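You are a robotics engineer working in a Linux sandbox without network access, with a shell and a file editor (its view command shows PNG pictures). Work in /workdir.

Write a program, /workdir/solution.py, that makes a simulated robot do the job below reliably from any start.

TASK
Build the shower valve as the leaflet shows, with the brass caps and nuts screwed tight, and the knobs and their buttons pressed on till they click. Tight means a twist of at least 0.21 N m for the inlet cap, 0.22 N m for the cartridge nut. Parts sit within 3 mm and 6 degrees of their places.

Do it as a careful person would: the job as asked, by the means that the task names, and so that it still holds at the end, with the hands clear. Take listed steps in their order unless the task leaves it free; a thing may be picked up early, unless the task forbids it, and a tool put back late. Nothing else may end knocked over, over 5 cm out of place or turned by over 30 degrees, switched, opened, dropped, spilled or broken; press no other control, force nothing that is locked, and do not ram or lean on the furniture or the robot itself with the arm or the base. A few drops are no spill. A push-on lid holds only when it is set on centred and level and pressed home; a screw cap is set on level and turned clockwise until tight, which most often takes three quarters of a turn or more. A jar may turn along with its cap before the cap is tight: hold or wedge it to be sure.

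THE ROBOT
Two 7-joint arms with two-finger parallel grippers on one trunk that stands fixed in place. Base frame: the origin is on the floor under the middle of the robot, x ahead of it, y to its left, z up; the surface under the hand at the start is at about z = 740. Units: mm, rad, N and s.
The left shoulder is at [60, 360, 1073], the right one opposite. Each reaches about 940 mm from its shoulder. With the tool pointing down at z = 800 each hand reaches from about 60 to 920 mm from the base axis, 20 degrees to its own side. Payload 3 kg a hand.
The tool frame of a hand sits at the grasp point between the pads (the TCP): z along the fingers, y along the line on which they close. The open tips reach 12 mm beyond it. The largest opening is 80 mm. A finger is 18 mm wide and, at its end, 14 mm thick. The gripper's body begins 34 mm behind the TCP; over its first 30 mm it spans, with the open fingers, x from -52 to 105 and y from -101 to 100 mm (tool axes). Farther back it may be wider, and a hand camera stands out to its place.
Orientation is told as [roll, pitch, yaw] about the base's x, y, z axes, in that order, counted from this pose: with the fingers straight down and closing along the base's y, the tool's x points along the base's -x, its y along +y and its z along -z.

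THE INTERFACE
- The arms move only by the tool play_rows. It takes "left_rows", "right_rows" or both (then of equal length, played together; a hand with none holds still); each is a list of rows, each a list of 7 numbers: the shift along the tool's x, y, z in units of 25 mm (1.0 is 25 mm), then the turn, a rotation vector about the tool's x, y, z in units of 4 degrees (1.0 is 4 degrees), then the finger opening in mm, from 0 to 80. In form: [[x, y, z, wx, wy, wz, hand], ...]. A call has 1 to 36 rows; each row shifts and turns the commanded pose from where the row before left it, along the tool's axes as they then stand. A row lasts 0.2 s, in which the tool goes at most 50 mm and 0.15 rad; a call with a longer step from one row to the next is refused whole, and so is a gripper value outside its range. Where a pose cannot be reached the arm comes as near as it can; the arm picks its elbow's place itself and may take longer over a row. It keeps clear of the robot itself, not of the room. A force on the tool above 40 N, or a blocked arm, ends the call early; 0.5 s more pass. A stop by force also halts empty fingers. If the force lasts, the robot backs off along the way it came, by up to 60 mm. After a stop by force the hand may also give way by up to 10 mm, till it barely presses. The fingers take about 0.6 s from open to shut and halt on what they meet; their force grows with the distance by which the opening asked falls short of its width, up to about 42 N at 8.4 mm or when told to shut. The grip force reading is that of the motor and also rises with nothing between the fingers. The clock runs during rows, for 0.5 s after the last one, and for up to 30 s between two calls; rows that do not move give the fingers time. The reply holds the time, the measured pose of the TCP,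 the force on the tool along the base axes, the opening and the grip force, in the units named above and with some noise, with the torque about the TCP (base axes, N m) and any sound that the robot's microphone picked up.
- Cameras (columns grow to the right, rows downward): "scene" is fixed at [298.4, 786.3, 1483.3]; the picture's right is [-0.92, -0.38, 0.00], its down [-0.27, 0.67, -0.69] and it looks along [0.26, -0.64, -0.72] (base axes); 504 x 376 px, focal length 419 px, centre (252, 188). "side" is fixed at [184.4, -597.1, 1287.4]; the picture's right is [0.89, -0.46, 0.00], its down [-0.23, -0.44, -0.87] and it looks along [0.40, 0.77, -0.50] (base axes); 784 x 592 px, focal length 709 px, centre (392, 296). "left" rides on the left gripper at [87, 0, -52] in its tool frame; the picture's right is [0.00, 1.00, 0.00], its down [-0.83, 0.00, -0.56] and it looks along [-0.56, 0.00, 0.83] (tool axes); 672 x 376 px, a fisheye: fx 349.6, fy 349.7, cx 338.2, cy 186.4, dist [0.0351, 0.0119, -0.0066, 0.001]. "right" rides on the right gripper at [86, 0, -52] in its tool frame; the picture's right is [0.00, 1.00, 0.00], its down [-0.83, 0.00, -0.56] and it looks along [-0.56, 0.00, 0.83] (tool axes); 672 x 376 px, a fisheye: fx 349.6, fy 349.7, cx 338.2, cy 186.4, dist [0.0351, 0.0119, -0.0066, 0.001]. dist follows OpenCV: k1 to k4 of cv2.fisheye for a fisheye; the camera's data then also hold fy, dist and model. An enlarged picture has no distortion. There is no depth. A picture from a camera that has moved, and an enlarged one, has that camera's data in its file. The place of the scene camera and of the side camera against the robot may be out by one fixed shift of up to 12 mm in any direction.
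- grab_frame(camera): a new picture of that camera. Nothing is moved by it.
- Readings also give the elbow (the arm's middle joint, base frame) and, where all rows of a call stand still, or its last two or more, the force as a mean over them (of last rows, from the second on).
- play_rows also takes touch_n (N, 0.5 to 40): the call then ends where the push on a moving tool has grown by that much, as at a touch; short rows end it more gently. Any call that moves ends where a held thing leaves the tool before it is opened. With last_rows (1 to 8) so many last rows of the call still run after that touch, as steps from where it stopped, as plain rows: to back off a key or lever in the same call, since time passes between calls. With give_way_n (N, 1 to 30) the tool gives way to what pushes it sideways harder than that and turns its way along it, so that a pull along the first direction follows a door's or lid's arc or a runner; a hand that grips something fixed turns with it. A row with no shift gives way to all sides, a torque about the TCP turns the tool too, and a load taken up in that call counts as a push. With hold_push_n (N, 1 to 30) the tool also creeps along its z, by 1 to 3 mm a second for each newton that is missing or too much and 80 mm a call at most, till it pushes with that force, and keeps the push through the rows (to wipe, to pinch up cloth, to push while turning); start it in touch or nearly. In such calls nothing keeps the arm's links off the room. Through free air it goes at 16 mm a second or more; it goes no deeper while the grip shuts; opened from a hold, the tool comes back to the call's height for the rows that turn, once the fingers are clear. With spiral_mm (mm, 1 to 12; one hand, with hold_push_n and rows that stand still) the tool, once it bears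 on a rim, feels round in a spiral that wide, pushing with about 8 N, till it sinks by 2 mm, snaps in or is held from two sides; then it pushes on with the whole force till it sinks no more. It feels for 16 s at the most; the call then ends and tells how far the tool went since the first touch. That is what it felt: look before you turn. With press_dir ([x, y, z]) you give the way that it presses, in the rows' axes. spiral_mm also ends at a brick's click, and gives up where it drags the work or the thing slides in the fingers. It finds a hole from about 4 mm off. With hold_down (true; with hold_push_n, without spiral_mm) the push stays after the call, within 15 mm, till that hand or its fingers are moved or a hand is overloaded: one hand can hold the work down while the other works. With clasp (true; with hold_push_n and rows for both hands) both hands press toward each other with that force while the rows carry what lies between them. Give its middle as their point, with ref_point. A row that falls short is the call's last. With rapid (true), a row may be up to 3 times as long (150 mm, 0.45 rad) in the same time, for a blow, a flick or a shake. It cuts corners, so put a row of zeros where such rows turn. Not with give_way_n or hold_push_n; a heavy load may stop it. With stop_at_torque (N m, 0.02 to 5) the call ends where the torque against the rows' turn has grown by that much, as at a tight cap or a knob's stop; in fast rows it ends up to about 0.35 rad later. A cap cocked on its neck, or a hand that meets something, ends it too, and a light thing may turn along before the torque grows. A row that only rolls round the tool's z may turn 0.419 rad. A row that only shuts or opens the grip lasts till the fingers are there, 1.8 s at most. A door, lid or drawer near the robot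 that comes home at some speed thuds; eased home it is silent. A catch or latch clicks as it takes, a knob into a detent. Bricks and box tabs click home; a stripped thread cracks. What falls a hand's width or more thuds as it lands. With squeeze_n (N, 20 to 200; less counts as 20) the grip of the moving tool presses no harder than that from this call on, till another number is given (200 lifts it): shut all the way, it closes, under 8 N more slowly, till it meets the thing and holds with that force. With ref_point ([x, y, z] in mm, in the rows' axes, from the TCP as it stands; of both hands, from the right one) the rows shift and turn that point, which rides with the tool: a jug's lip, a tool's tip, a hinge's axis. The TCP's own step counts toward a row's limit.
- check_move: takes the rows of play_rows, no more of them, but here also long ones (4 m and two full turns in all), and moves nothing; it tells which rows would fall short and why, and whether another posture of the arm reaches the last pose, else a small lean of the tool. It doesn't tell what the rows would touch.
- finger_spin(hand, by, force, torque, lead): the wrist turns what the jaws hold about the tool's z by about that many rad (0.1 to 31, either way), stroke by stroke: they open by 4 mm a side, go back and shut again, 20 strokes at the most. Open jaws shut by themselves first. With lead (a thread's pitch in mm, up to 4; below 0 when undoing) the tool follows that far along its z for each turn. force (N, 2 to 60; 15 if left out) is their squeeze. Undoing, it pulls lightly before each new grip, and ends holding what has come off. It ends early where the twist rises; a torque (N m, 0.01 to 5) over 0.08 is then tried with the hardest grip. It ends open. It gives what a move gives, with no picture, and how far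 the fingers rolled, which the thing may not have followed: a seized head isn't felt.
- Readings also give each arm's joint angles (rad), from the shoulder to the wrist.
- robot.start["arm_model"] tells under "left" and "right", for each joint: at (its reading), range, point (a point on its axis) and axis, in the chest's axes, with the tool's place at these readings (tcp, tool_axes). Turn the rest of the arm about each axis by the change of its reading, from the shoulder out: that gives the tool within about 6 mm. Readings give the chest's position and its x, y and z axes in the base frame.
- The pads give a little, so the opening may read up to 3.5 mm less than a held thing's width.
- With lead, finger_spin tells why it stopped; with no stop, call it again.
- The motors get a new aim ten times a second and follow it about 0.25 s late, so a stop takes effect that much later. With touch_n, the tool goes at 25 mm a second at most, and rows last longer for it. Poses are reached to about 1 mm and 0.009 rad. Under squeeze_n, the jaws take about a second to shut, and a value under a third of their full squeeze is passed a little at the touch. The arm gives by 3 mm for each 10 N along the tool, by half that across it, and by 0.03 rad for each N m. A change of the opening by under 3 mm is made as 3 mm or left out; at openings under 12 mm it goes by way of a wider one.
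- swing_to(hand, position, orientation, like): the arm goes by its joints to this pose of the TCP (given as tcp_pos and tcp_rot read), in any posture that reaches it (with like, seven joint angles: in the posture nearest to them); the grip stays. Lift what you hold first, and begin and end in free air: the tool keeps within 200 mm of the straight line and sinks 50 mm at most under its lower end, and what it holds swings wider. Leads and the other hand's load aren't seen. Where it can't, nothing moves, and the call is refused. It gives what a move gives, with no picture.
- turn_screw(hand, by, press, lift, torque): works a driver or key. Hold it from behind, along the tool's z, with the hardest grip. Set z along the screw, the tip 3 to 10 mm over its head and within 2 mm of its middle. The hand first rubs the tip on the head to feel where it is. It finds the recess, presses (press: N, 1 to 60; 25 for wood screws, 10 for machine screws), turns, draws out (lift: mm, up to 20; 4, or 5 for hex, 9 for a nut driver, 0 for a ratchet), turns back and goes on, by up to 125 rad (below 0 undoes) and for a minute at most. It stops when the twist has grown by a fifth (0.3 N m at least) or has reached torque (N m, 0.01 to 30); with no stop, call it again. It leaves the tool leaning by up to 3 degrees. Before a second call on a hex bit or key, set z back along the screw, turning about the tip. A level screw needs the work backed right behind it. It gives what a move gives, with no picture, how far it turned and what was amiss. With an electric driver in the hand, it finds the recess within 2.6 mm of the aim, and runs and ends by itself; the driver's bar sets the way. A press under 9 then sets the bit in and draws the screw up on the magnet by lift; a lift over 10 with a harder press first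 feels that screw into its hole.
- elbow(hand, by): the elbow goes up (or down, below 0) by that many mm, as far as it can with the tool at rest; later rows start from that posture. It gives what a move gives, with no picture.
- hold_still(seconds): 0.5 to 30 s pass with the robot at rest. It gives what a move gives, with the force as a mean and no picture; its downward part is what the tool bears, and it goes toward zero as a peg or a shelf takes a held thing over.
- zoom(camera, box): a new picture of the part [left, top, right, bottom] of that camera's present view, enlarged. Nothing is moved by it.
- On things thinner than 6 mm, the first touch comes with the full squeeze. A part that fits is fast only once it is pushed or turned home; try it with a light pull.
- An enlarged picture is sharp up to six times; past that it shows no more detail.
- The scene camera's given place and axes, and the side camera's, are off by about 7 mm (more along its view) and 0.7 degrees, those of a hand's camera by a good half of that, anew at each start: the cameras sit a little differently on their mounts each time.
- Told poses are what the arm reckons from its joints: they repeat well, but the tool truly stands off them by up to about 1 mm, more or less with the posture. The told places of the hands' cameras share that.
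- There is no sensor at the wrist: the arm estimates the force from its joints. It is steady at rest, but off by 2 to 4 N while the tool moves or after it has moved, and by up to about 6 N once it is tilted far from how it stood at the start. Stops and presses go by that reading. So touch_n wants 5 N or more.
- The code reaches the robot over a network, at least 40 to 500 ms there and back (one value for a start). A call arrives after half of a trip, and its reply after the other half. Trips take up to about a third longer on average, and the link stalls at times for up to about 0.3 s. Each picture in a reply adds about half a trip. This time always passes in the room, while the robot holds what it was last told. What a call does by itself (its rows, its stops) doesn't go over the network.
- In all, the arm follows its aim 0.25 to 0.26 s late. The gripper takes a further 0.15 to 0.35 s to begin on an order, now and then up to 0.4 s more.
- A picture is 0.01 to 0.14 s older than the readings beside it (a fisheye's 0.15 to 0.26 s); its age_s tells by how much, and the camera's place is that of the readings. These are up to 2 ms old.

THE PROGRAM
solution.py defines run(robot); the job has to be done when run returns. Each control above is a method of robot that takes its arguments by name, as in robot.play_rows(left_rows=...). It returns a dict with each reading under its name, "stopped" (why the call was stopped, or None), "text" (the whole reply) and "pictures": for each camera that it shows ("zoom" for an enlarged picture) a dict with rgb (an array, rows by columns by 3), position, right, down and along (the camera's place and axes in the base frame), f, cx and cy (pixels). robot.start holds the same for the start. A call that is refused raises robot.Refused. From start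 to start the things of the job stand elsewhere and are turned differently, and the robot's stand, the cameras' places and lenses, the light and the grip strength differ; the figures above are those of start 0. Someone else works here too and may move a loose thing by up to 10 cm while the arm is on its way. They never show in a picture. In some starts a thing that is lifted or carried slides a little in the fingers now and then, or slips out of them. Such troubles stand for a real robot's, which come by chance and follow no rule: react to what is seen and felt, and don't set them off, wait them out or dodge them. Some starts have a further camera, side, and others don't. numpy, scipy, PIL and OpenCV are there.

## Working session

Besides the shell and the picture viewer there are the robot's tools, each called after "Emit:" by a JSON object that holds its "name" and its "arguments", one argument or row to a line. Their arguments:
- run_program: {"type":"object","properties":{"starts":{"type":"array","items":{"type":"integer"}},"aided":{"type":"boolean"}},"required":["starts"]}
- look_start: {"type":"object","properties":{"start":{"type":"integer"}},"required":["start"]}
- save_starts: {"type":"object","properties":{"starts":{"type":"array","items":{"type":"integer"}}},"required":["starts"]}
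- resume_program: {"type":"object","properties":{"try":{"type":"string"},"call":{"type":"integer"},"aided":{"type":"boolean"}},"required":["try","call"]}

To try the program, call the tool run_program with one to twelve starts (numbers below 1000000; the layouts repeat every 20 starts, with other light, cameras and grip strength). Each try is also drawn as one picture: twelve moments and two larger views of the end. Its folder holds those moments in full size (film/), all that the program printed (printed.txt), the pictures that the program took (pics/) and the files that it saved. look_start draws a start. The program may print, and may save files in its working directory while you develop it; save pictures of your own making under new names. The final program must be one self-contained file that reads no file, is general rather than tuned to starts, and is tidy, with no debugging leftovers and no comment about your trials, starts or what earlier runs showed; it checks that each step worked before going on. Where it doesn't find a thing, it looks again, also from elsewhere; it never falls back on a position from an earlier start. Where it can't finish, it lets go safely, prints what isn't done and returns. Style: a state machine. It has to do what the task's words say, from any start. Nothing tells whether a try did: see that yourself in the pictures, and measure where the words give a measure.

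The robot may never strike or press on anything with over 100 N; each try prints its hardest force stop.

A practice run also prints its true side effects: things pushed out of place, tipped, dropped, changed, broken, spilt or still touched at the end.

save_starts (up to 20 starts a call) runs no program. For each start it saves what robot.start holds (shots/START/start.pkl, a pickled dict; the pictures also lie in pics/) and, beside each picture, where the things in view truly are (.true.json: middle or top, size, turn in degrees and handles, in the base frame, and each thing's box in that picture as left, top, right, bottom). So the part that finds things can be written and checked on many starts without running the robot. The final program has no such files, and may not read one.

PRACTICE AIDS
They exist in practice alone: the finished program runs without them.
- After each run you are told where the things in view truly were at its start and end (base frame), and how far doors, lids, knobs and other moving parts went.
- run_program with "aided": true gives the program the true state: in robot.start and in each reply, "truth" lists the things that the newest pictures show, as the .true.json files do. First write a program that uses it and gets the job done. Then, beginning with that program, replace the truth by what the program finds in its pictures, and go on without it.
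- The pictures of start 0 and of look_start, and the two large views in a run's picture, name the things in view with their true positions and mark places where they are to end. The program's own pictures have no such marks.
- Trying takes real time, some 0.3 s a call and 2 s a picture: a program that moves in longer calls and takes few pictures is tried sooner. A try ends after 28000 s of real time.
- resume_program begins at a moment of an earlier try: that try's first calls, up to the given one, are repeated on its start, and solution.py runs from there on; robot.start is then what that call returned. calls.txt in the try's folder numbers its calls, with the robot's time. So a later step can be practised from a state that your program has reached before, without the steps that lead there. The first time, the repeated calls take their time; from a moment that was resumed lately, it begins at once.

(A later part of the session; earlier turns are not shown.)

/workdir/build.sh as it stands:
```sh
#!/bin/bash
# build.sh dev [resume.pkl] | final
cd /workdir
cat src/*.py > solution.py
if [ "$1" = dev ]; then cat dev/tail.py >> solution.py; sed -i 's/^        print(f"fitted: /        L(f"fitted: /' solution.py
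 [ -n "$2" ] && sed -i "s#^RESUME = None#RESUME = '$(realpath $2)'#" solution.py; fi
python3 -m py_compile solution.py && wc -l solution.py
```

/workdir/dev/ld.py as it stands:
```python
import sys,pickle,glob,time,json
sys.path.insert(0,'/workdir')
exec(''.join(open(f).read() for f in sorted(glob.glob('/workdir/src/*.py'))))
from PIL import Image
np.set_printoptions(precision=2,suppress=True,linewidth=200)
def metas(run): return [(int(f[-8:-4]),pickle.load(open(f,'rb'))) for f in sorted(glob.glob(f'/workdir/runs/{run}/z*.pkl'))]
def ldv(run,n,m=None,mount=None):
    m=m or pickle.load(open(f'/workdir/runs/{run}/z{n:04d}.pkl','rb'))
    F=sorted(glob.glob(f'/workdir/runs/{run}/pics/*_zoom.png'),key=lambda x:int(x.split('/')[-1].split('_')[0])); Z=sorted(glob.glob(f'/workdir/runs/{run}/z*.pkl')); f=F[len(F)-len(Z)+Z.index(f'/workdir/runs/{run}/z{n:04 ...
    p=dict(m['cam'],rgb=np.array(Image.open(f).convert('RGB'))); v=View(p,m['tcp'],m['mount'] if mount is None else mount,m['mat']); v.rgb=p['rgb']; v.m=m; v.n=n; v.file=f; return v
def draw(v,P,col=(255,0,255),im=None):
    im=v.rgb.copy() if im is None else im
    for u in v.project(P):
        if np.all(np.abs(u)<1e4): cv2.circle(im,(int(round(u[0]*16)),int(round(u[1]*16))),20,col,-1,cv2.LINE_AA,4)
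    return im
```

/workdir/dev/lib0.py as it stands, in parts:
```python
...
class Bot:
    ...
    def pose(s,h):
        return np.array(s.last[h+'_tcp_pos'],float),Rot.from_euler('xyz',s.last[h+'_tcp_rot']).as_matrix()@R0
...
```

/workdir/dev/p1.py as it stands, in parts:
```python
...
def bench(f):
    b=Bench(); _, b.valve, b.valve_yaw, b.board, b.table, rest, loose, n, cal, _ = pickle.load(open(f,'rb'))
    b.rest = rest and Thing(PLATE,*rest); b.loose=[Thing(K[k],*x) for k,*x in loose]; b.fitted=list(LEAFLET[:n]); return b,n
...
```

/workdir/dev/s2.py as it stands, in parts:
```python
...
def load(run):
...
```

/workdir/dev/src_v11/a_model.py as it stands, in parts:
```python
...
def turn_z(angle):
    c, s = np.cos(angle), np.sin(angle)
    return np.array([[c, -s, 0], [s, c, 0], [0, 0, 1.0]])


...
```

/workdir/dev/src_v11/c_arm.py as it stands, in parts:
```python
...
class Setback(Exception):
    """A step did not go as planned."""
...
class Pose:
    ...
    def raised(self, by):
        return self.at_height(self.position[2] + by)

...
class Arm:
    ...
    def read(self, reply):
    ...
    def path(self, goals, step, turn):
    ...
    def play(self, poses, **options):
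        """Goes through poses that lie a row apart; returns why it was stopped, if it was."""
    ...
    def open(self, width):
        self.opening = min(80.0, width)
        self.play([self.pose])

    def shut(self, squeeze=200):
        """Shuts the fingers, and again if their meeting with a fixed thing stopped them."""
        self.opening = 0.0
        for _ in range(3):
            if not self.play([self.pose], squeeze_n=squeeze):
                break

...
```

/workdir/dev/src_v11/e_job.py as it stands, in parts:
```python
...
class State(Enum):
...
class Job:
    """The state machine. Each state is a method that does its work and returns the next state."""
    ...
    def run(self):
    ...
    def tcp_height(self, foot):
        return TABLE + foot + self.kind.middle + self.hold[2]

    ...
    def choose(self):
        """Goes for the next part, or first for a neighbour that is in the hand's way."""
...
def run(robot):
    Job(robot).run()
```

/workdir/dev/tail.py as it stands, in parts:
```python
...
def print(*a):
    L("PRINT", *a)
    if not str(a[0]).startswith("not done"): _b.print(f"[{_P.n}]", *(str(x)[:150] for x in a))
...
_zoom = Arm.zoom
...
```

View /workdir/dev/o.png

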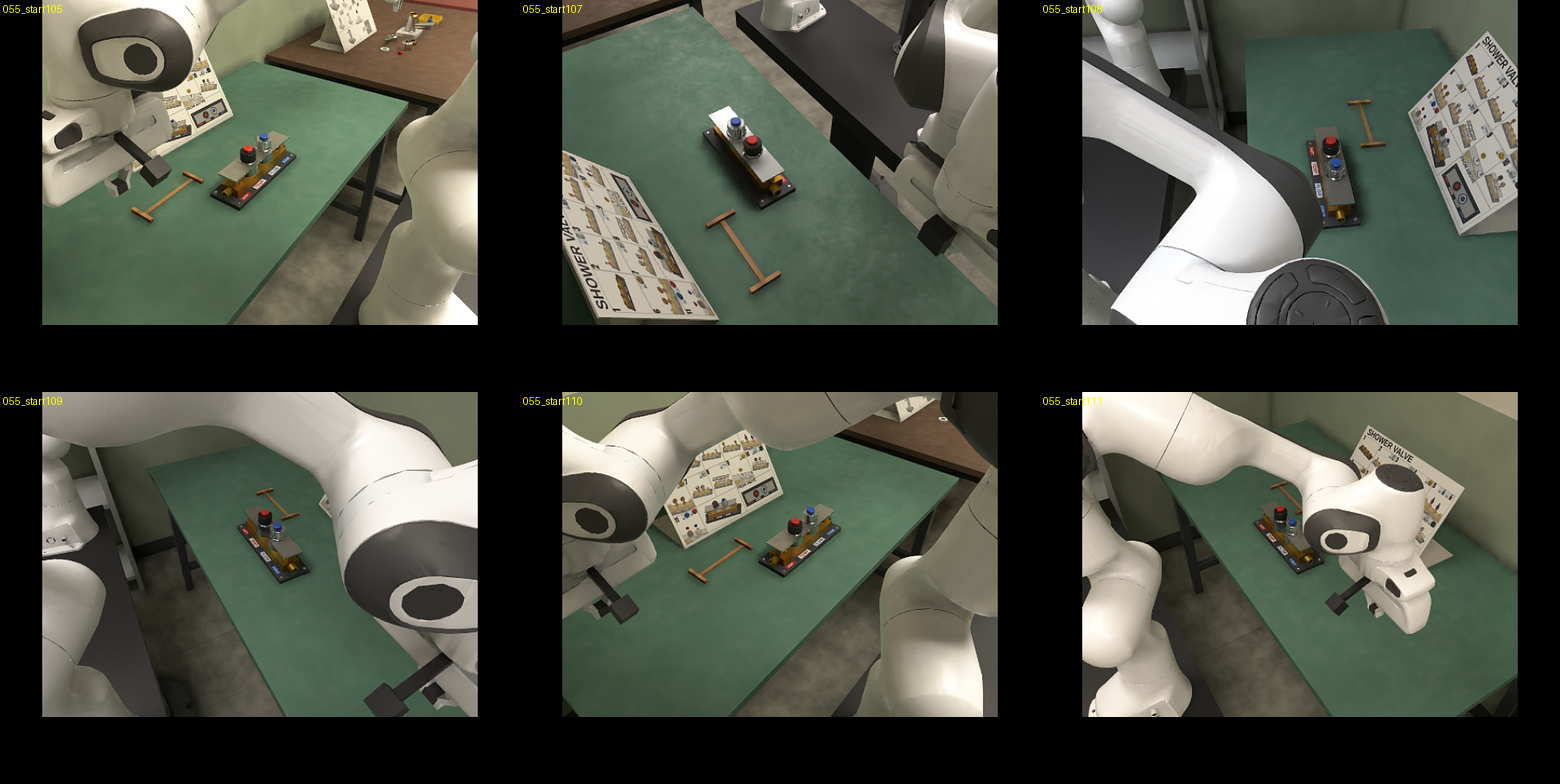

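```bash
cd /workdir && cat dev/exp.sh; sed -n 76,110p dev/tail.py; for r in 052_start85 052_start92 052_start94 052_start98; do grep -n '^CHOOSE 12 ' runs/$r/log.txt | head -1; grep "stop_at_torque': 0.38" runs/$r/log.txt | grep -o 'Tz=[-0-9.]*' | tr '\n' ' '; echo; done; grep "stop_at_torque': 0.25" runs/052_start85/log.txt | head -6 | cut -c1-330; python3 - <<'E'
import re
for r in ('055_start108',):
    L=open(f'/workdir/runs/{r}/calls.txt').read().splitlines()
    print(len(L), [l for l in L if len(l.split())>4][:20])
E
```

```text
#!/bin/bash
# exp.sh file : src + dev logging + an experiment that defines go(job)
cd /workdir; ./build.sh dev $2 >/dev/null; cat $1 >> solution.py; sed -i 's/^    job.run()$/    go(job)/' solution.py; python3 -m py_compile solution.py
    _pickle.dump({h: {k: v for k, v in px.start["pictures"][h].items() if k != "rgb"} for h in ("left", "right")}, open("lens.pkl", "wb"))
    job = _P.job = Job(px)
    if RESUME:
        K = {k.name: k for k, _ in LEAFLET}; K["other"] = CHECK_VALVE; b = job.bench
        _, b.valve, b.valve_yaw, b.board, b.table, rest, loose, n, cal, job.lost_at = _pickle.load(open(RESUME, "rb"))
        b.rest = rest and Thing(PLATE, *rest); b.loose = [Thing(K[k], *x) if k != PLATE.name else b.rest for k, *x in loose]; b.fitted = list(LEAFLET[:n])
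        for a, (m, c) in zip(job.arms, cal): a.mount, a.mat = m, c
        job.survey = lambda: (job.arms[0].rise(), job.arms[1].rise(), State.CHOOSE)[2]
    job.run()
    _b.print("fitted", len(job.bench.fitted), "calls", _P.n, "clock", _P.clock)
726:CHOOSE 12 call 603
Tz=-0.05 Tz=-0.01 Tz=-0.19 Tz=-0.03 
843:CHOOSE 12 call 719
Tz=0.4 Tz=0.02 Tz=-0.09 Tz=-0.21 
847:CHOOSE 12 call 702
Tz=-0.05 Tz=-0.11 Tz=0.02 Tz=-0.18 Tz=-0.39 
814:CHOOSE 12 call 680
Tz=0.06 Tz=-0.28 Tz=0.09 Tz=-0.18 
  278 t=522.4 play_ l n=17 {'stop_at_torque': 0.25} p=[530.0, 247.6, 808.0] r=[-0.002, 0.002, 2.758] F=[1.3, -1.0, 5.7] Tz=0.16 w=30.3 g=21.4 q=[-0.8, 0.6, 0.9, 2.4, -0.9, 0.6, -2.7]  
  285 t=537.5 play_ l n=17 {'stop_at_torque': 0.25} p=[530.2, 247.5, 807.1] r=[-0.003, 0.003, 2.759] F=[1.8, -1.0, 2.8] Tz=0.09 w=30.3 g=20.8 q=[-0.8, 0.6, 0.9, 2.4, -0.9, 0.6, -2.7]  
  291 t=550.7 play_ l n=17 {'stop_at_torque': 0.25} p=[529.9, 247.3, 806.5] r=[0.0, 0.002, -2.288] F=[-1.1, -1.4, 1.6] Tz=-0.02 w=30.7 g=21.7 q=[-0.5, 0.5, 0.7, 2.4, -0.7, 0.5, -1.6] row 14 (left hand): the torque grew by the amount asked 
  297 t=559.3 play_ l n=13 {'stop_at_torque': 0.25} p=[529.9, 247.7, 806.4] r=[-0.002, 0.002, -1.08] F=[0.8, 1.6, 1.4] Tz=-0.04 w=30.0 g=31.1 q=[-0.3, 0.4, 0.5, 2.4, -0.4, 0.4, -0.5] row 3 (left hand): the torque grew by the amount asked 
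  309 t=576.2 play_ l n=10 {'stop_at_torque': 0.25} p=[530.0, 247.6, 806.4] r=[0.0, 0.001, -1.135] F=[0.3, 0.2, -0.1] Tz=-0.09 w=30.0 g=31.6 q=[-0.3, 0.4, 0.5, 2.4, -0.5, 0.4, -0.6] row 4 (left hand): the torque grew by the amount asked 
  339 t=649.8 play_ l n=17 {'stop_at_torque': 0.25} p=[530.1, 51.4, 808.2] r=[-0.002, 0.0, 2.409] F=[-1.1, 1.3, 4.3] Tz=0.02 w=30.7 g=21.9 q=[-0.2, 0.7, 0.8, 2.1, -0.8, 0.7, -2.8]  
843 []
```

```bash
cd /workdir && cat > dev/x8.py <<'E'

def go(job):
    """The plate's step alone; the hand lets go of the plate at a share of its way."""
    global LEAFLET
    LEAFLET = LEAFLET[:13]
    carry = Job.carry; done = []
    def dropping_carry(s):
        if done: return carry(s)
        done.append(1); a = s.arm
        def dropping(*goals, step, turn, rest):
            poses = a.path(goals, step, turn); N = len(poses); k = max(1, int(SHARE * N))
            if N > 33: a.play(poses[:N - 33]); poses = poses[N - 33:]; k = max(0, k - (N - 33))
            rows = a.rows; w = min(80.0, a.width + 9)
            a.rows = lambda p: [r[:6] + [w if i >= k else 0.0] for i, r in enumerate(rows(p))]
            try: a.play((poses + [poses[-1]] * 3)[:k + 3])
            finally: del a.rows
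            a.open(w); a.play([a.pose.raised(40)]); a.shut(); at = poses[min(k, len(poses) - 1)]; a.robot.hold_still(seconds=4)
            L("    DROP", f"row {k}/{N} at {((at.position - s.seat) @ turn_z(s.bench.valve_yaw))[:2].round()} foot {at.position[2] - s.tcp_height(0):.0f}")
            raise Setback("practice drop")
        a.move = dropping
        try: return carry(s)
        finally: del a.move
    Job.carry = dropping_carry
    Job.run(job)
SHARE = 0.3
E
dev/exp.sh dev/x8.py runs/052_start85/s0603.pkl; awk '/^CARRY 12/{f=1} f{print; n++} n>4{exit}' runs/052_start85/log.txt | cut -c1-200; grep -n "held thing left" runs/05[0-2]*/log.txt runs/049*/log.txt | grep play_ | sed 's/.*start\([0-9]*\).*n=\([0-9]*\).*\(row [0-9]*\).*/\1 n=\2 \3/' | tr '\n' ';'
```

```text
CARRY 12 call 614
  615 t=1259.1 play_ l n=20 {} p=[530.1, 149.3, 847.4] r=[-0.002, -0.002, -1.573] F=[-1.2, -0.9, -1.3] Tz=-0.11 w=57.4 g=31.1 q=[0.5, 0.3, -0.1, 2.3, 0.1, 0.5, -1.2]  
  616 zoom [176, 51, 501, 376] tcp=[530.1 149.3 847.4] cmd-meas=[ 0.09 -0.42  0.7 ]
    held trim plate [57.4   0.4   0.59] truth-exp None
INSERT 12 call 616
94 n=26 row 17;94 n=15 row 4;71 n=21 row 8;71 n=28 row 18;72 n=23 row 9;72 n=23 row 13;
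```

Emit:
{"name": "resume_program", "arguments": {
  "try": "052_start85",
  "call": 603
}}

```text
start 85: the program ran to its end; ended at 1258 s after 21 calls; force stops 0; side effects: none; picture: runs/056_start85/film.png
truly, at the start (base frame, mm): check valve middle [435.0, 124.0, 750.0], turned 13.0 degrees; gauze strainer middle [357.0, 367.0, 747.0], turned 126.0 degrees; check valve middle [374.0, 145.0, 750.0], turned -82.0 degrees; gauze strainer middle [437.0, 205.0, 747.0], turned 171.0 degrees; thermostat cartridge middle [505.0, -307.0, 772.0], turned 120.0 degrees; chrome sleeve middle [603.0, 594.0, 760.0], turned -134.0 degrees; flow cartridge middle [410.0, 410.0, 772.0], turned -122.0 degrees; chrome sleeve middle [502.0, -53.0, 760.0], turned 86.0 degrees; trim plate middle [665.0, 350.0, 754.0], turned -90.0 degrees; stop ring middle [681.0, 182.0, 745.0], turned -44.0 degrees; inlet cap middle [411.0, 304.0, 753.0], turned -171.0 degrees; inlet cap middle [491.0, -189.0, 753.0], turned 142.0 degrees; cartridge nut middle [607.0, 172.0, 748.0], turned 177.0 degrees; black knob middle [497.0, 559.0, 753.0], turned 166.0 degrees; red knob button middle [586.0, -135.0, 748.0], turned -132.0 degrees; cartridge nut middle [666.0, 18.0, 748.0], turned 72.0 degrees
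truly, at the end (base frame, mm): thermostat cartridge middle [530.0, 186.0, 804.0], turned 122.0 degrees; chrome sleeve middle [530.0, 113.0, 800.0], turned -136.0 degrees; flow cartridge middle [531.0, 114.0, 804.0], turned -109.0 degrees; chrome sleeve middle [530.0, 185.0, 800.0], turned 71.0 degrees; trim plate middle [665.0, 350.0, 754.0], turned -90.0 degrees; stop ring middle [681.0, 182.0, 745.0], turned -44.0 degrees; inlet cap middle [530.0, 248.0, 796.0], turned -140.0 degrees; inlet cap middle [530.0, 52.0, 796.0], turned -127.0 degrees; black knob middle [497.0, 559.0, 753.0], turned 166.0 degrees; red knob button middle [586.0, -135.0, 748.0], turned -132.0 degrees; chrome knob middle [399.0, -182.0, 753.0], turned 113.0 degrees; blue knob button middle [492.0, 454.0, 748.0], turned -148.0 degrees
[4] CHOOSE: list.remove(x): x not in list
[5] CHOOSE: list.remove(x): x not in list
[6] CHOOSE: list.remove(x): x not in list
[7] CHOOSE: list.remove(x): x not in list
[8] CHOOSE: list.remove(x): x not in list
[9] CHOOSE: list.remove(x): x not in list
[10] CHOOSE: list.remove(x): x not in list
[11] CHOOSE: list.remove(x): x not in list
[12] CHOOSE: list.remove(x): x not in list
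[13] CHOOSE: list.remove(x): x not in list
[14] CHOOSE: list.remove(x): x not in list
[15] CHOOSE: list.remove(x): x not in list
[16] CHOOSE: list.remove(x): x not in list
[17] CHOOSE: list.remove(x): x not in list
[18] CHOOSE: list.remove(x): x not in list
fitted 12 calls 21 clock 1258.3
```

```bash
cd /workdir && python3 - <<'E'
s=open('dev/x8.py').read()
s=s.replace("""    global LEAFLET
    LEAFLET = LEAFLET[:13]
""","""    choose = Job.choose
    Job.choose = lambda s: State.FINISH if len(s.bench.fitted) > 12 else choose(s)
""")
open('dev/x8.py','w').write(s)
E
dev/exp.sh dev/x8.py runs/052_start85/s0603.pkl
```

```text
(no output)
```

Emit:
{"name": "resume_program", "arguments": {
  "try": "052_start85",
  "call": 603
}}

```text
start 85: the program ran to its end; ended at 1331 s after 54 calls; force stops 0; side effects: none; picture: runs/057_start85/film.png
truly, at the start (base frame, mm): check valve middle [435.0, 124.0, 750.0], turned 13.0 degrees; gauze strainer middle [357.0, 367.0, 747.0], turned 126.0 degrees; check valve middle [374.0, 145.0, 750.0], turned -82.0 degrees; gauze strainer middle [437.0, 205.0, 747.0], turned 171.0 degrees; thermostat cartridge middle [505.0, -307.0, 772.0], turned 120.0 degrees; chrome sleeve middle [603.0, 594.0, 760.0], turned -134.0 degrees; flow cartridge middle [410.0, 410.0, 772.0], turned -122.0 degrees; chrome sleeve middle [502.0, -53.0, 760.0], turned 86.0 degrees; trim plate middle [665.0, 350.0, 754.0], turned -90.0 degrees; stop ring middle [681.0, 182.0, 745.0], turned -44.0 degrees; inlet cap middle [411.0, 304.0, 753.0], turned -171.0 degrees; inlet cap middle [491.0, -189.0, 753.0], turned 142.0 degrees; cartridge nut middle [607.0, 172.0, 748.0], turned 177.0 degrees; black knob middle [497.0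, 559.0, 753.0], turned 166.0 degrees; red knob button middle [586.0, -135.0, 748.0], turned -132.0 degrees; cartridge nut middle [666.0, 18.0, 748.0], turned 72.0 degrees
truly, at the end (base frame, mm): thermostat cartridge middle [530.0, 186.0, 804.0], turned 122.0 degrees; chrome sleeve middle [530.0, 113.0, 800.0], turned -135.0 degrees; flow cartridge middle [531.0, 114.0, 804.0], turned -109.0 degrees; chrome sleeve middle [530.0, 185.0, 800.0], turned 71.0 degrees; trim plate middle [530.0, 149.0, 813.0], turned -90.0 degrees; stop ring middle [681.0, 182.0, 745.0], turned -44.0 degrees; inlet cap middle [530.0, 248.0, 796.0], turned -140.0 degrees; inlet cap middle [530.0, 52.0, 796.0], turned -127.0 degrees; black knob middle [497.0, 559.0, 753.0], turned 166.0 degrees; red knob button middle [586.0, -135.0, 748.0], turned -132.0 degrees; cartridge nut middle [530.0, 186.0, 794.0], turned 91.0 degrees; chrome knob middle [399.0, -182.0, 753.0], turned 113.0 degrees; blue knob button middle [492.0, 454.0, 748.0], turned -148.0 degrees
[22] CARRY: practice drop
[52] fitted: trim plate on MIDDLE
fitted 13 calls 54 clock 1330.8
```

```bash
cd /workdir && grep -E 'DROP|recognise|loose' runs/057_start85/log.txt | cut -c1-220; sed -i 's/^SHARE = .*/SHARE = 0.62/' dev/x8.py; dev/exp.sh dev/x8.py runs/052_start85/s0603.pkl
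```

```text
    recognise trim plate (array([665.24, 349.64, 752.  ]), np.float64(-0.0), 0.0) truth-found None
    DROP row 5/18 at [113. 169.] foot 41
    loose missing [] [('chrome kn', array([ 399., -182.])), ('black kno', array([497., 558.])), ('red knob ', array([ 585., -135.])), ('trim plat', array([640., 315.])), ('stop ring', array([681., 182.])), ('blue knob', 
    recognise trim plate (array([640.67, 314.8 , 752.  ]), np.float64(0.0), 0.0) truth-found None
```

Emit:
{"name": "resume_program", "arguments": {
  "try": "052_start85",
  "call": 603
}}

```text
start 85: the program ran to its end; ended at 1891 s after 450 calls; force stops 0; side effects: none; picture: runs/058_start85/film.png
truly, at the start (base frame, mm): check valve middle [435.0, 124.0, 750.0], turned 13.0 degrees; gauze strainer middle [357.0, 367.0, 747.0], turned 126.0 degrees; check valve middle [374.0, 145.0, 750.0], turned -82.0 degrees; gauze strainer middle [437.0, 205.0, 747.0], turned 171.0 degrees; thermostat cartridge middle [505.0, -307.0, 772.0], turned 120.0 degrees; chrome sleeve middle [603.0, 594.0, 760.0], turned -134.0 degrees; flow cartridge middle [410.0, 410.0, 772.0], turned -122.0 degrees; chrome sleeve middle [502.0, -53.0, 760.0], turned 86.0 degrees; trim plate middle [665.0, 350.0, 754.0], turned -90.0 degrees; stop ring middle [681.0, 182.0, 745.0], turned -44.0 degrees; inlet cap middle [411.0, 304.0, 753.0], turned -171.0 degrees; inlet cap middle [491.0, -189.0, 753.0], turned 142.0 degrees; cartridge nut middle [607.0, 172.0, 748.0], turned 177.0 degrees; black knob middle [497.0, 559.0, 753.0], turned 166.0 degrees; red knob button middle [586.0, -135.0, 748.0], turned -132.0 degrees; cartridge nut middle [666.0, 18.0, 748.0], turned 72.0 degrees
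truly, at the end (base frame, mm): thermostat cartridge middle [530.0, 186.0, 804.0], turned 122.0 degrees; chrome sleeve middle [530.0, 113.0, 800.0], turned -136.0 degrees; flow cartridge middle [531.0, 114.0, 804.0], turned -109.0 degrees; chrome sleeve middle [530.0, 186.0, 800.0], turned 68.0 degrees; trim plate middle [598.0, 212.0, 751.0], turned -90.0 degrees; stop ring middle [681.0, 182.0, 745.0], turned -44.0 degrees; inlet cap middle [530.0, 248.0, 796.0], turned -140.0 degrees; inlet cap middle [530.0, 52.0, 796.0], turned -127.0 degrees; black knob middle [497.0, 559.0, 753.0], turned 166.0 degrees; red knob button middle [586.0, -135.0, 748.0], turned -132.0 degrees; chrome knob middle [399.0, -182.0, 753.0], turned 113.0 degrees; blue knob button middle [492.0, 454.0, 748.0], turned -148.0 degrees
[22] CARRY: practice drop
fitted 12 calls 450 clock 1891.1
```

```bash
cd /workdir && grep -E 'DROP|recognise|loose|^[A-Z]' runs/058_start85/log.txt | cut -c1-260 | head -40; ls runs/058_start85/pics | head -20; cat dev/h1.py
```

```text
CHOOSE 12 call 4
SIGHT 12 call 7
PICK 12 call 11
    recognise trim plate (array([665.16, 349.86, 752.  ]), np.float64(-0.0), 0.0) truth-found None
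CARRY 12 call 17
    DROP row 11/18 at [49. 72.] foot 110
PRINT CARRY: practice drop
RECOVER 12 call 22
CHOOSE 12 call 23
SEARCH_NEAR 12 call 23
    loose missing ['trim plate'] [('chrome kn', array([ 399., -182.])), ('blue knob', array([492., 454.])), ('black kno', array([497., 558.])), ('red knob ', array([ 585., -135.])), ('stop ring', array([681., 182.]))]
CHOOSE 12 call 35
SEARCH_VALVE 12 call 35
SEARCH_ALL 12 call 37
    loose missing ['trim plate'] [('stop ring', array([680., 182.])), ('chrome kn', array([ 399., -182.])), ('red knob ', array([ 585., -135.])), ('blue knob', array([492., 454.])), ('black kno', array([497., 559.]))]
CHOOSE 12 call 116
SEARCH_VALVE 12 call 116
SEARCH_ALL 12 call 121
    loose missing ['trim plate'] [('stop ring', array([681., 182.])), ('chrome kn', array([ 399., -182.])), ('black kno', array([498., 558.])), ('blue knob', array([492., 453.])), ('red knob ', array([ 586., -135.]))]
CHOOSE 12 call 199
SEARCH_VALVE 12 call 199
SEARCH_ALL 12 call 204
    loose missing ['trim plate'] [('stop ring', array([681., 182.])), ('chrome kn', array([ 399., -182.])), ('red knob ', array([ 585., -135.])), ('blue knob', array([492., 453.])), ('black kno', array([497., 559.]))]
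CHOOSE 12 call 282
SEARCH_VALVE 12 call 282
SEARCH_ALL 12 call 287
    loose missing ['trim plate'] [('stop ring', array([680., 182.])), ('chrome kn', array([ 399., -182.])), ('blue knob', array([492., 453.])), ('red knob ', array([ 585., -135.])), ('black kno', array([497., 559.]))]
CHOOSE 12 call 365
SEARCH_VALVE 12 call 365
SEARCH_ALL 12 call 370
    loose missing ['trim plate'] [('stop ring', array([681., 182.])), ('chrome kn', array([ 399., -182.])), ('red knob ', array([ 586., -135.])), ('black kno', array([498., 558.])), ('blue knob', array([492., 454.]))]
CHOOSE 12 call 448
FINISH 12 call 448
PRINT not done: trim plate on MIDDLE
PRINT not done: stop ring on TEMP
PRINT not done: black knob on TEMP
PRINT not done: chrome knob on FLOW
PRINT not done: red knob button on TEMP
PRINT not done: blue knob button on FLOW
1002_zoom.json
1002_zoom.png
1005_zoom.json
1005_zoom.png
1008_zoom.json
1008_zoom.png
1011_zoom.json
1011_zoom.png
1014_zoom.json
1014_zoom.png
1017_zoom.json
1017_zoom.png
1020_zoom.json
1020_zoom.png
1024_zoom.json
1024_zoom.png
1027_zoom.json
1027_zoom.png
1030_zoom.json
1030_zoom.png
from ld import *
run=sys.argv[1]; ns=[int(x) for x in sys.argv[2:]]
ims=[]
for n in ns:
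    v=ldv(run,n); ims.append(cv2.resize(v.rgb,(420,420)))
Image.fromarray(np.hstack(ims)).save('/workdir/dev/o.png')
```

```bash
cd /workdir/dev && cat ld.py; grep zoom ../runs/058_start85/log.txt | head -9 | cut -c1-90; python3 - <<'E'
from ld import *
import re
ns=[int(l.split()[0]) for l in open('/workdir/runs/058_start85/log.txt') if ' zoom ' in l][4:10]
print(ns)
ims=[cv2.resize(ldv('058_start85',n).rgb,(600,336)) for n in ns]
Image.fromarray(np.vstack([np.hstack(ims[:3]),np.hstack(ims[3:6])])).save('o.png')
E
```

```text
import sys,pickle,glob,time,json
sys.path.insert(0,'/workdir')
exec(''.join(open(f).read() for f in sorted(glob.glob('/workdir/src/*.py'))))
from PIL import Image
np.set_printoptions(precision=2,suppress=True,linewidth=200)
def metas(run): return [(int(f[-8:-4]),pickle.load(open(f,'rb'))) for f in sorted(glob.glob(f'/workdir/runs/{run}/z*.pkl'))]
def ldv(run,n,m=None,mount=None):
    m=m or pickle.load(open(f'/workdir/runs/{run}/z{n:04d}.pkl','rb'))
    F=sorted(glob.glob(f'/workdir/runs/{run}/pics/*_zoom.png'),key=lambda x:int(x.split('/')[-1].split('_')[0])); Z=sorted(glob.glob(f'/workdir/runs/{run}/z*.pkl')); f=F[len(F)-len(Z)+Z.index(f'/workdir/runs/{run}/z{n:04d}.pkl')]
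    p=dict(m['cam'],rgb=np.array(Image.open(f).convert('RGB'))); v=View(p,m['tcp'],m['mount'] if mount is None else mount,m['mat']); v.rgb=p['rgb']; v.m=m; v.n=n; v.file=f; return v
def draw(v,P,col=(255,0,255),im=None):
    im=v.rgb.copy() if im is None else im
    for u in v.project(P):
        if np.all(np.abs(u)<1e4): cv2.circle(im,(int(round(u[0]*16)),int(round(u[1]*16))),20,col,-1,cv2.LINE_AA,4)
    return im
  9 zoom [168, 0, 508, 190] tcp=[ 529.8  163.2 1042.9] cmd-meas=[ 0.13  0.33 -0.03]
  11 zoom [227, 9, 451, 233] tcp=[529.4 148.6 952.6] cmd-meas=[ 0.54 -0.07  0.27]
  13 zoom [151, 0, 525, 374] tcp=[664.9 357.6 896.9] cmd-meas=[ 0.1  -0.09  0.47]
  17 zoom [175, 49, 502, 376] tcp=[665.2 349.6 757.7] cmd-meas=[-0.04  0.26  0.5 ]
  26 zoom [168, 0, 508, 190] tcp=[ 427.2  188.6 1059.3] cmd-meas=[0.  0.1 0.7]
  29 zoom [168, 0, 508, 190] tcp=[ 517.   248.8 1059.8] cmd-meas=[ 0.2 -0.1  0.2]
  32 zoom [168, 0, 508, 190] tcp=[ 607.   188.4 1059.3] cmd-meas=[0.2 0.3 0.7]
  35 zoom [168, 0, 508, 190] tcp=[ 516.9  129.  1059.5] cmd-meas=[ 0.3 -0.3  0.5]
  37 zoom [168, 0, 508, 190] tcp=[ 529.8  163.5 1042.3] cmd-meas=[0.13 0.03 0.57]
[26, 29, 32, 35, 37, 40]
```

View /workdir/dev/o.png

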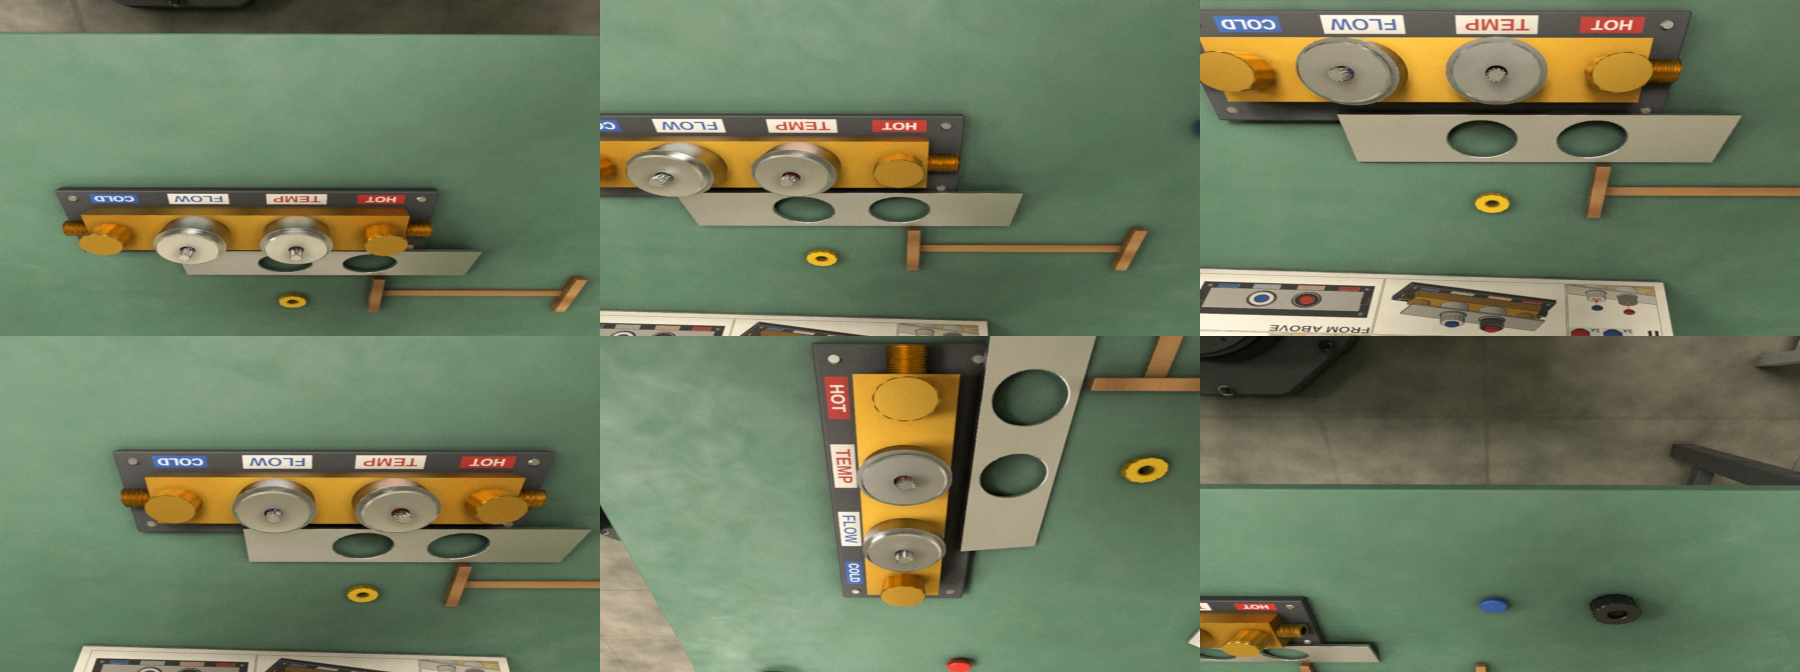

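```bash
cd /workdir && ./build.sh final && cmp solution.py runs/055_start111/solution.py && cmp solution.py runs/054_start100/solution.py && echo identical; grep -nE '\bopen\("|pickle|truth|TODO|import time|start [0-9]' solution.py; python3 - <<'E'
import glob,json,numpy as np
from PIL import Image, ImageDraw
rows=[]
for r in ('054_start101','054_start106','055_start107','055_start108','055_start110'):
    F=sorted(glob.glob(f'runs/{r}/pics/*_zoom.png'),key=lambda x:int(x.split('/')[-1].split('_')[0]))
    W=''.join('W' if (s:=Image.open(f).size)[0]>1.3*s[1] else 's' for f in F)
    import re
    for m in re.finditer('sWWWWs',W):
        i=m.start(); P=[]
        for k in (i,i+5,i+6):
            j=json.load(open(F[k][:-3]+'json')); P.append(np.round(j['position']).tolist())
        print(r,i,P)
E
```

```text
1801 solution.py
identical
```

```bash
cd /workdir && python3 - <<'E'
import glob,json,re,numpy as np
from PIL import Image
for r in ('054_start101','054_start106','055_start107','055_start108','055_start110'):
    F=sorted(glob.glob(f'runs/{r}/pics/*_zoom.png'),key=lambda x:int(x.split('/')[-1].split('_')[0]))
    W=''.join('W' if (s:=Image.open(f).size)[0]>1.3*s[1] else 's' for f in F)
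    print(r,len(F),W)
print(open(F[50][:-3]+'json').read()[:500])
E
```

```text
054_start101 136 ssssssssssssssssssssssssssssssssssssssssssssssssssssssssssssssssssssssssssssssssssssssssssssssssssssssssssssssssssssssssssssssssssssssss
054_start106 143 sssssssssssssssssssssssssssssssssssssssssssssssssssssssssssssssssssssssssssssssssssssssssssssssssssssssssssssssssssssssssssssssssssssssssssssss
055_start107 134 ssssssssssssssssssssssssssssssssssssssssssssssssssssssssssssssssssssssssssssssssssssssssssssssssssssssssssssssssssssssssssssssssssssss
055_start108 147 sssssssssssssssssssssssssssssssssssssssssssssssssssssssssssssssssssssssssssssssssssssssssssssssssssssssssssssssssssssssssssssssssssssssssssssssssss
055_start110 135 sssssssssssssssssssssssssssssssssssssssssssssssssssssssssssssssssssssssssssssssssssssssssssssssssssssssssssssssssssssssssssssssssssssss
{"position": [529.2, 143.3, 984.6], "right": [1.0, 0.0025, 0.0007], "down": [0.0016, -0.8262, 0.5633], "along": [0.002, -0.5633, -0.8262], "f": 864.9, "cx": 334.9, "cy": 530.0, "age_s": 0.189}
```

```bash
cd /workdir && python3 - <<'E'
import glob,json,re,numpy as np
from PIL import Image, ImageDraw
T=[]
for r in ('054_start101','054_start106','055_start107','055_start108','055_start110'):
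    F=sorted(glob.glob(f'runs/{r}/pics/*_zoom.png'),key=lambda x:int(x.split('/')[-1].split('_')[0]))
    J=[json.load(open(f[:-3]+'json')) for f in F]
    W=''.join('W' if abs(j['position'][2]-1112)<3 and abs(j['right'][1])>0.99 else 's' for j in J)
    for m in re.finditer('sW{2,4}(?=s)',W):
        if m.start()<35: continue
        i,e=m.start(),m.end()
        def hit(j):
            p,a=np.array(j['position']),np.array(j['along']); w,h=Image.open(F[J.index(j)]).size
            d=a+np.array(j['right'])*(w/2-j['cx'])/j['f']+np.array(j['down'])*(h/2-j['cy'])/j['f']
            return (p+d*(752-p[2])/d[2])[:2].round()
        print(r,i,'look before',hit(J[i]),'looks after',hit(J[e]),hit(J[e+1]))
        row=[Image.open(F[k]).convert('RGB').resize((260,200)) for k in (i,i+2,e)]
        ImageDraw.Draw(row[0]).text((2,2),f'{r} {i}',fill='yellow'); T.append(row)
o=Image.new('RGB',(1560,200*((len(T)+1)//2)))
for n,row in enumerate(T):
    for k,t in enumerate(row): o.paste(t,(n%2*780+260*k,n//2*200))
o.save('dev/o.png')
E
```

```text
054_start101 65 look before [349. -48.] looks after [ 299. -139.] [507. -66.]
054_start106 66 look before [ 564. -235.] looks after [ 590. -187.] [ 586. -178.]
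055_start107 95 look before [376. 381.] looks after [449. 369.] [464. 356.]
055_start108 69 look before [ 422. -215.] looks after [ 419. -155.] [ 414. -149.]
055_start108 91 look before [581. 189.] looks after [596. 179.] [602. 181.]
055_start110 56 look before [ 462. -162.] looks after [ 444. -119.] [ 451. -114.]
```

View /workdir/dev/o.png

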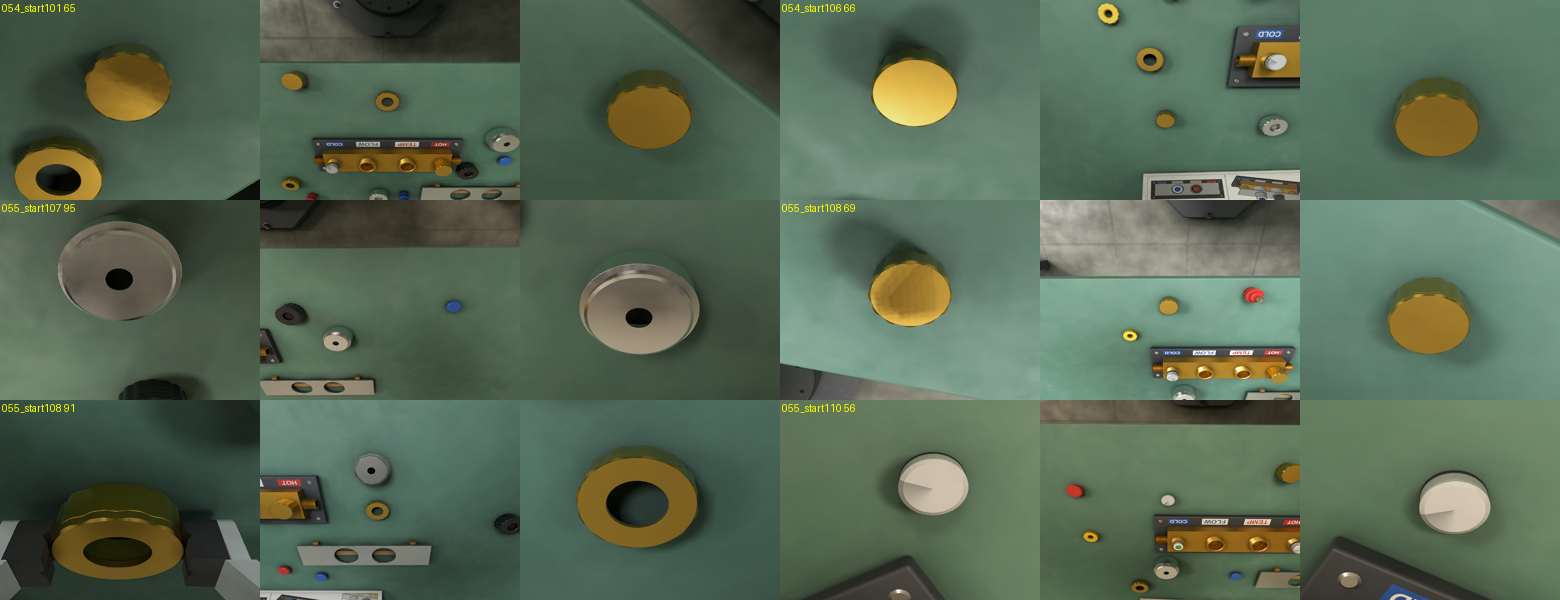

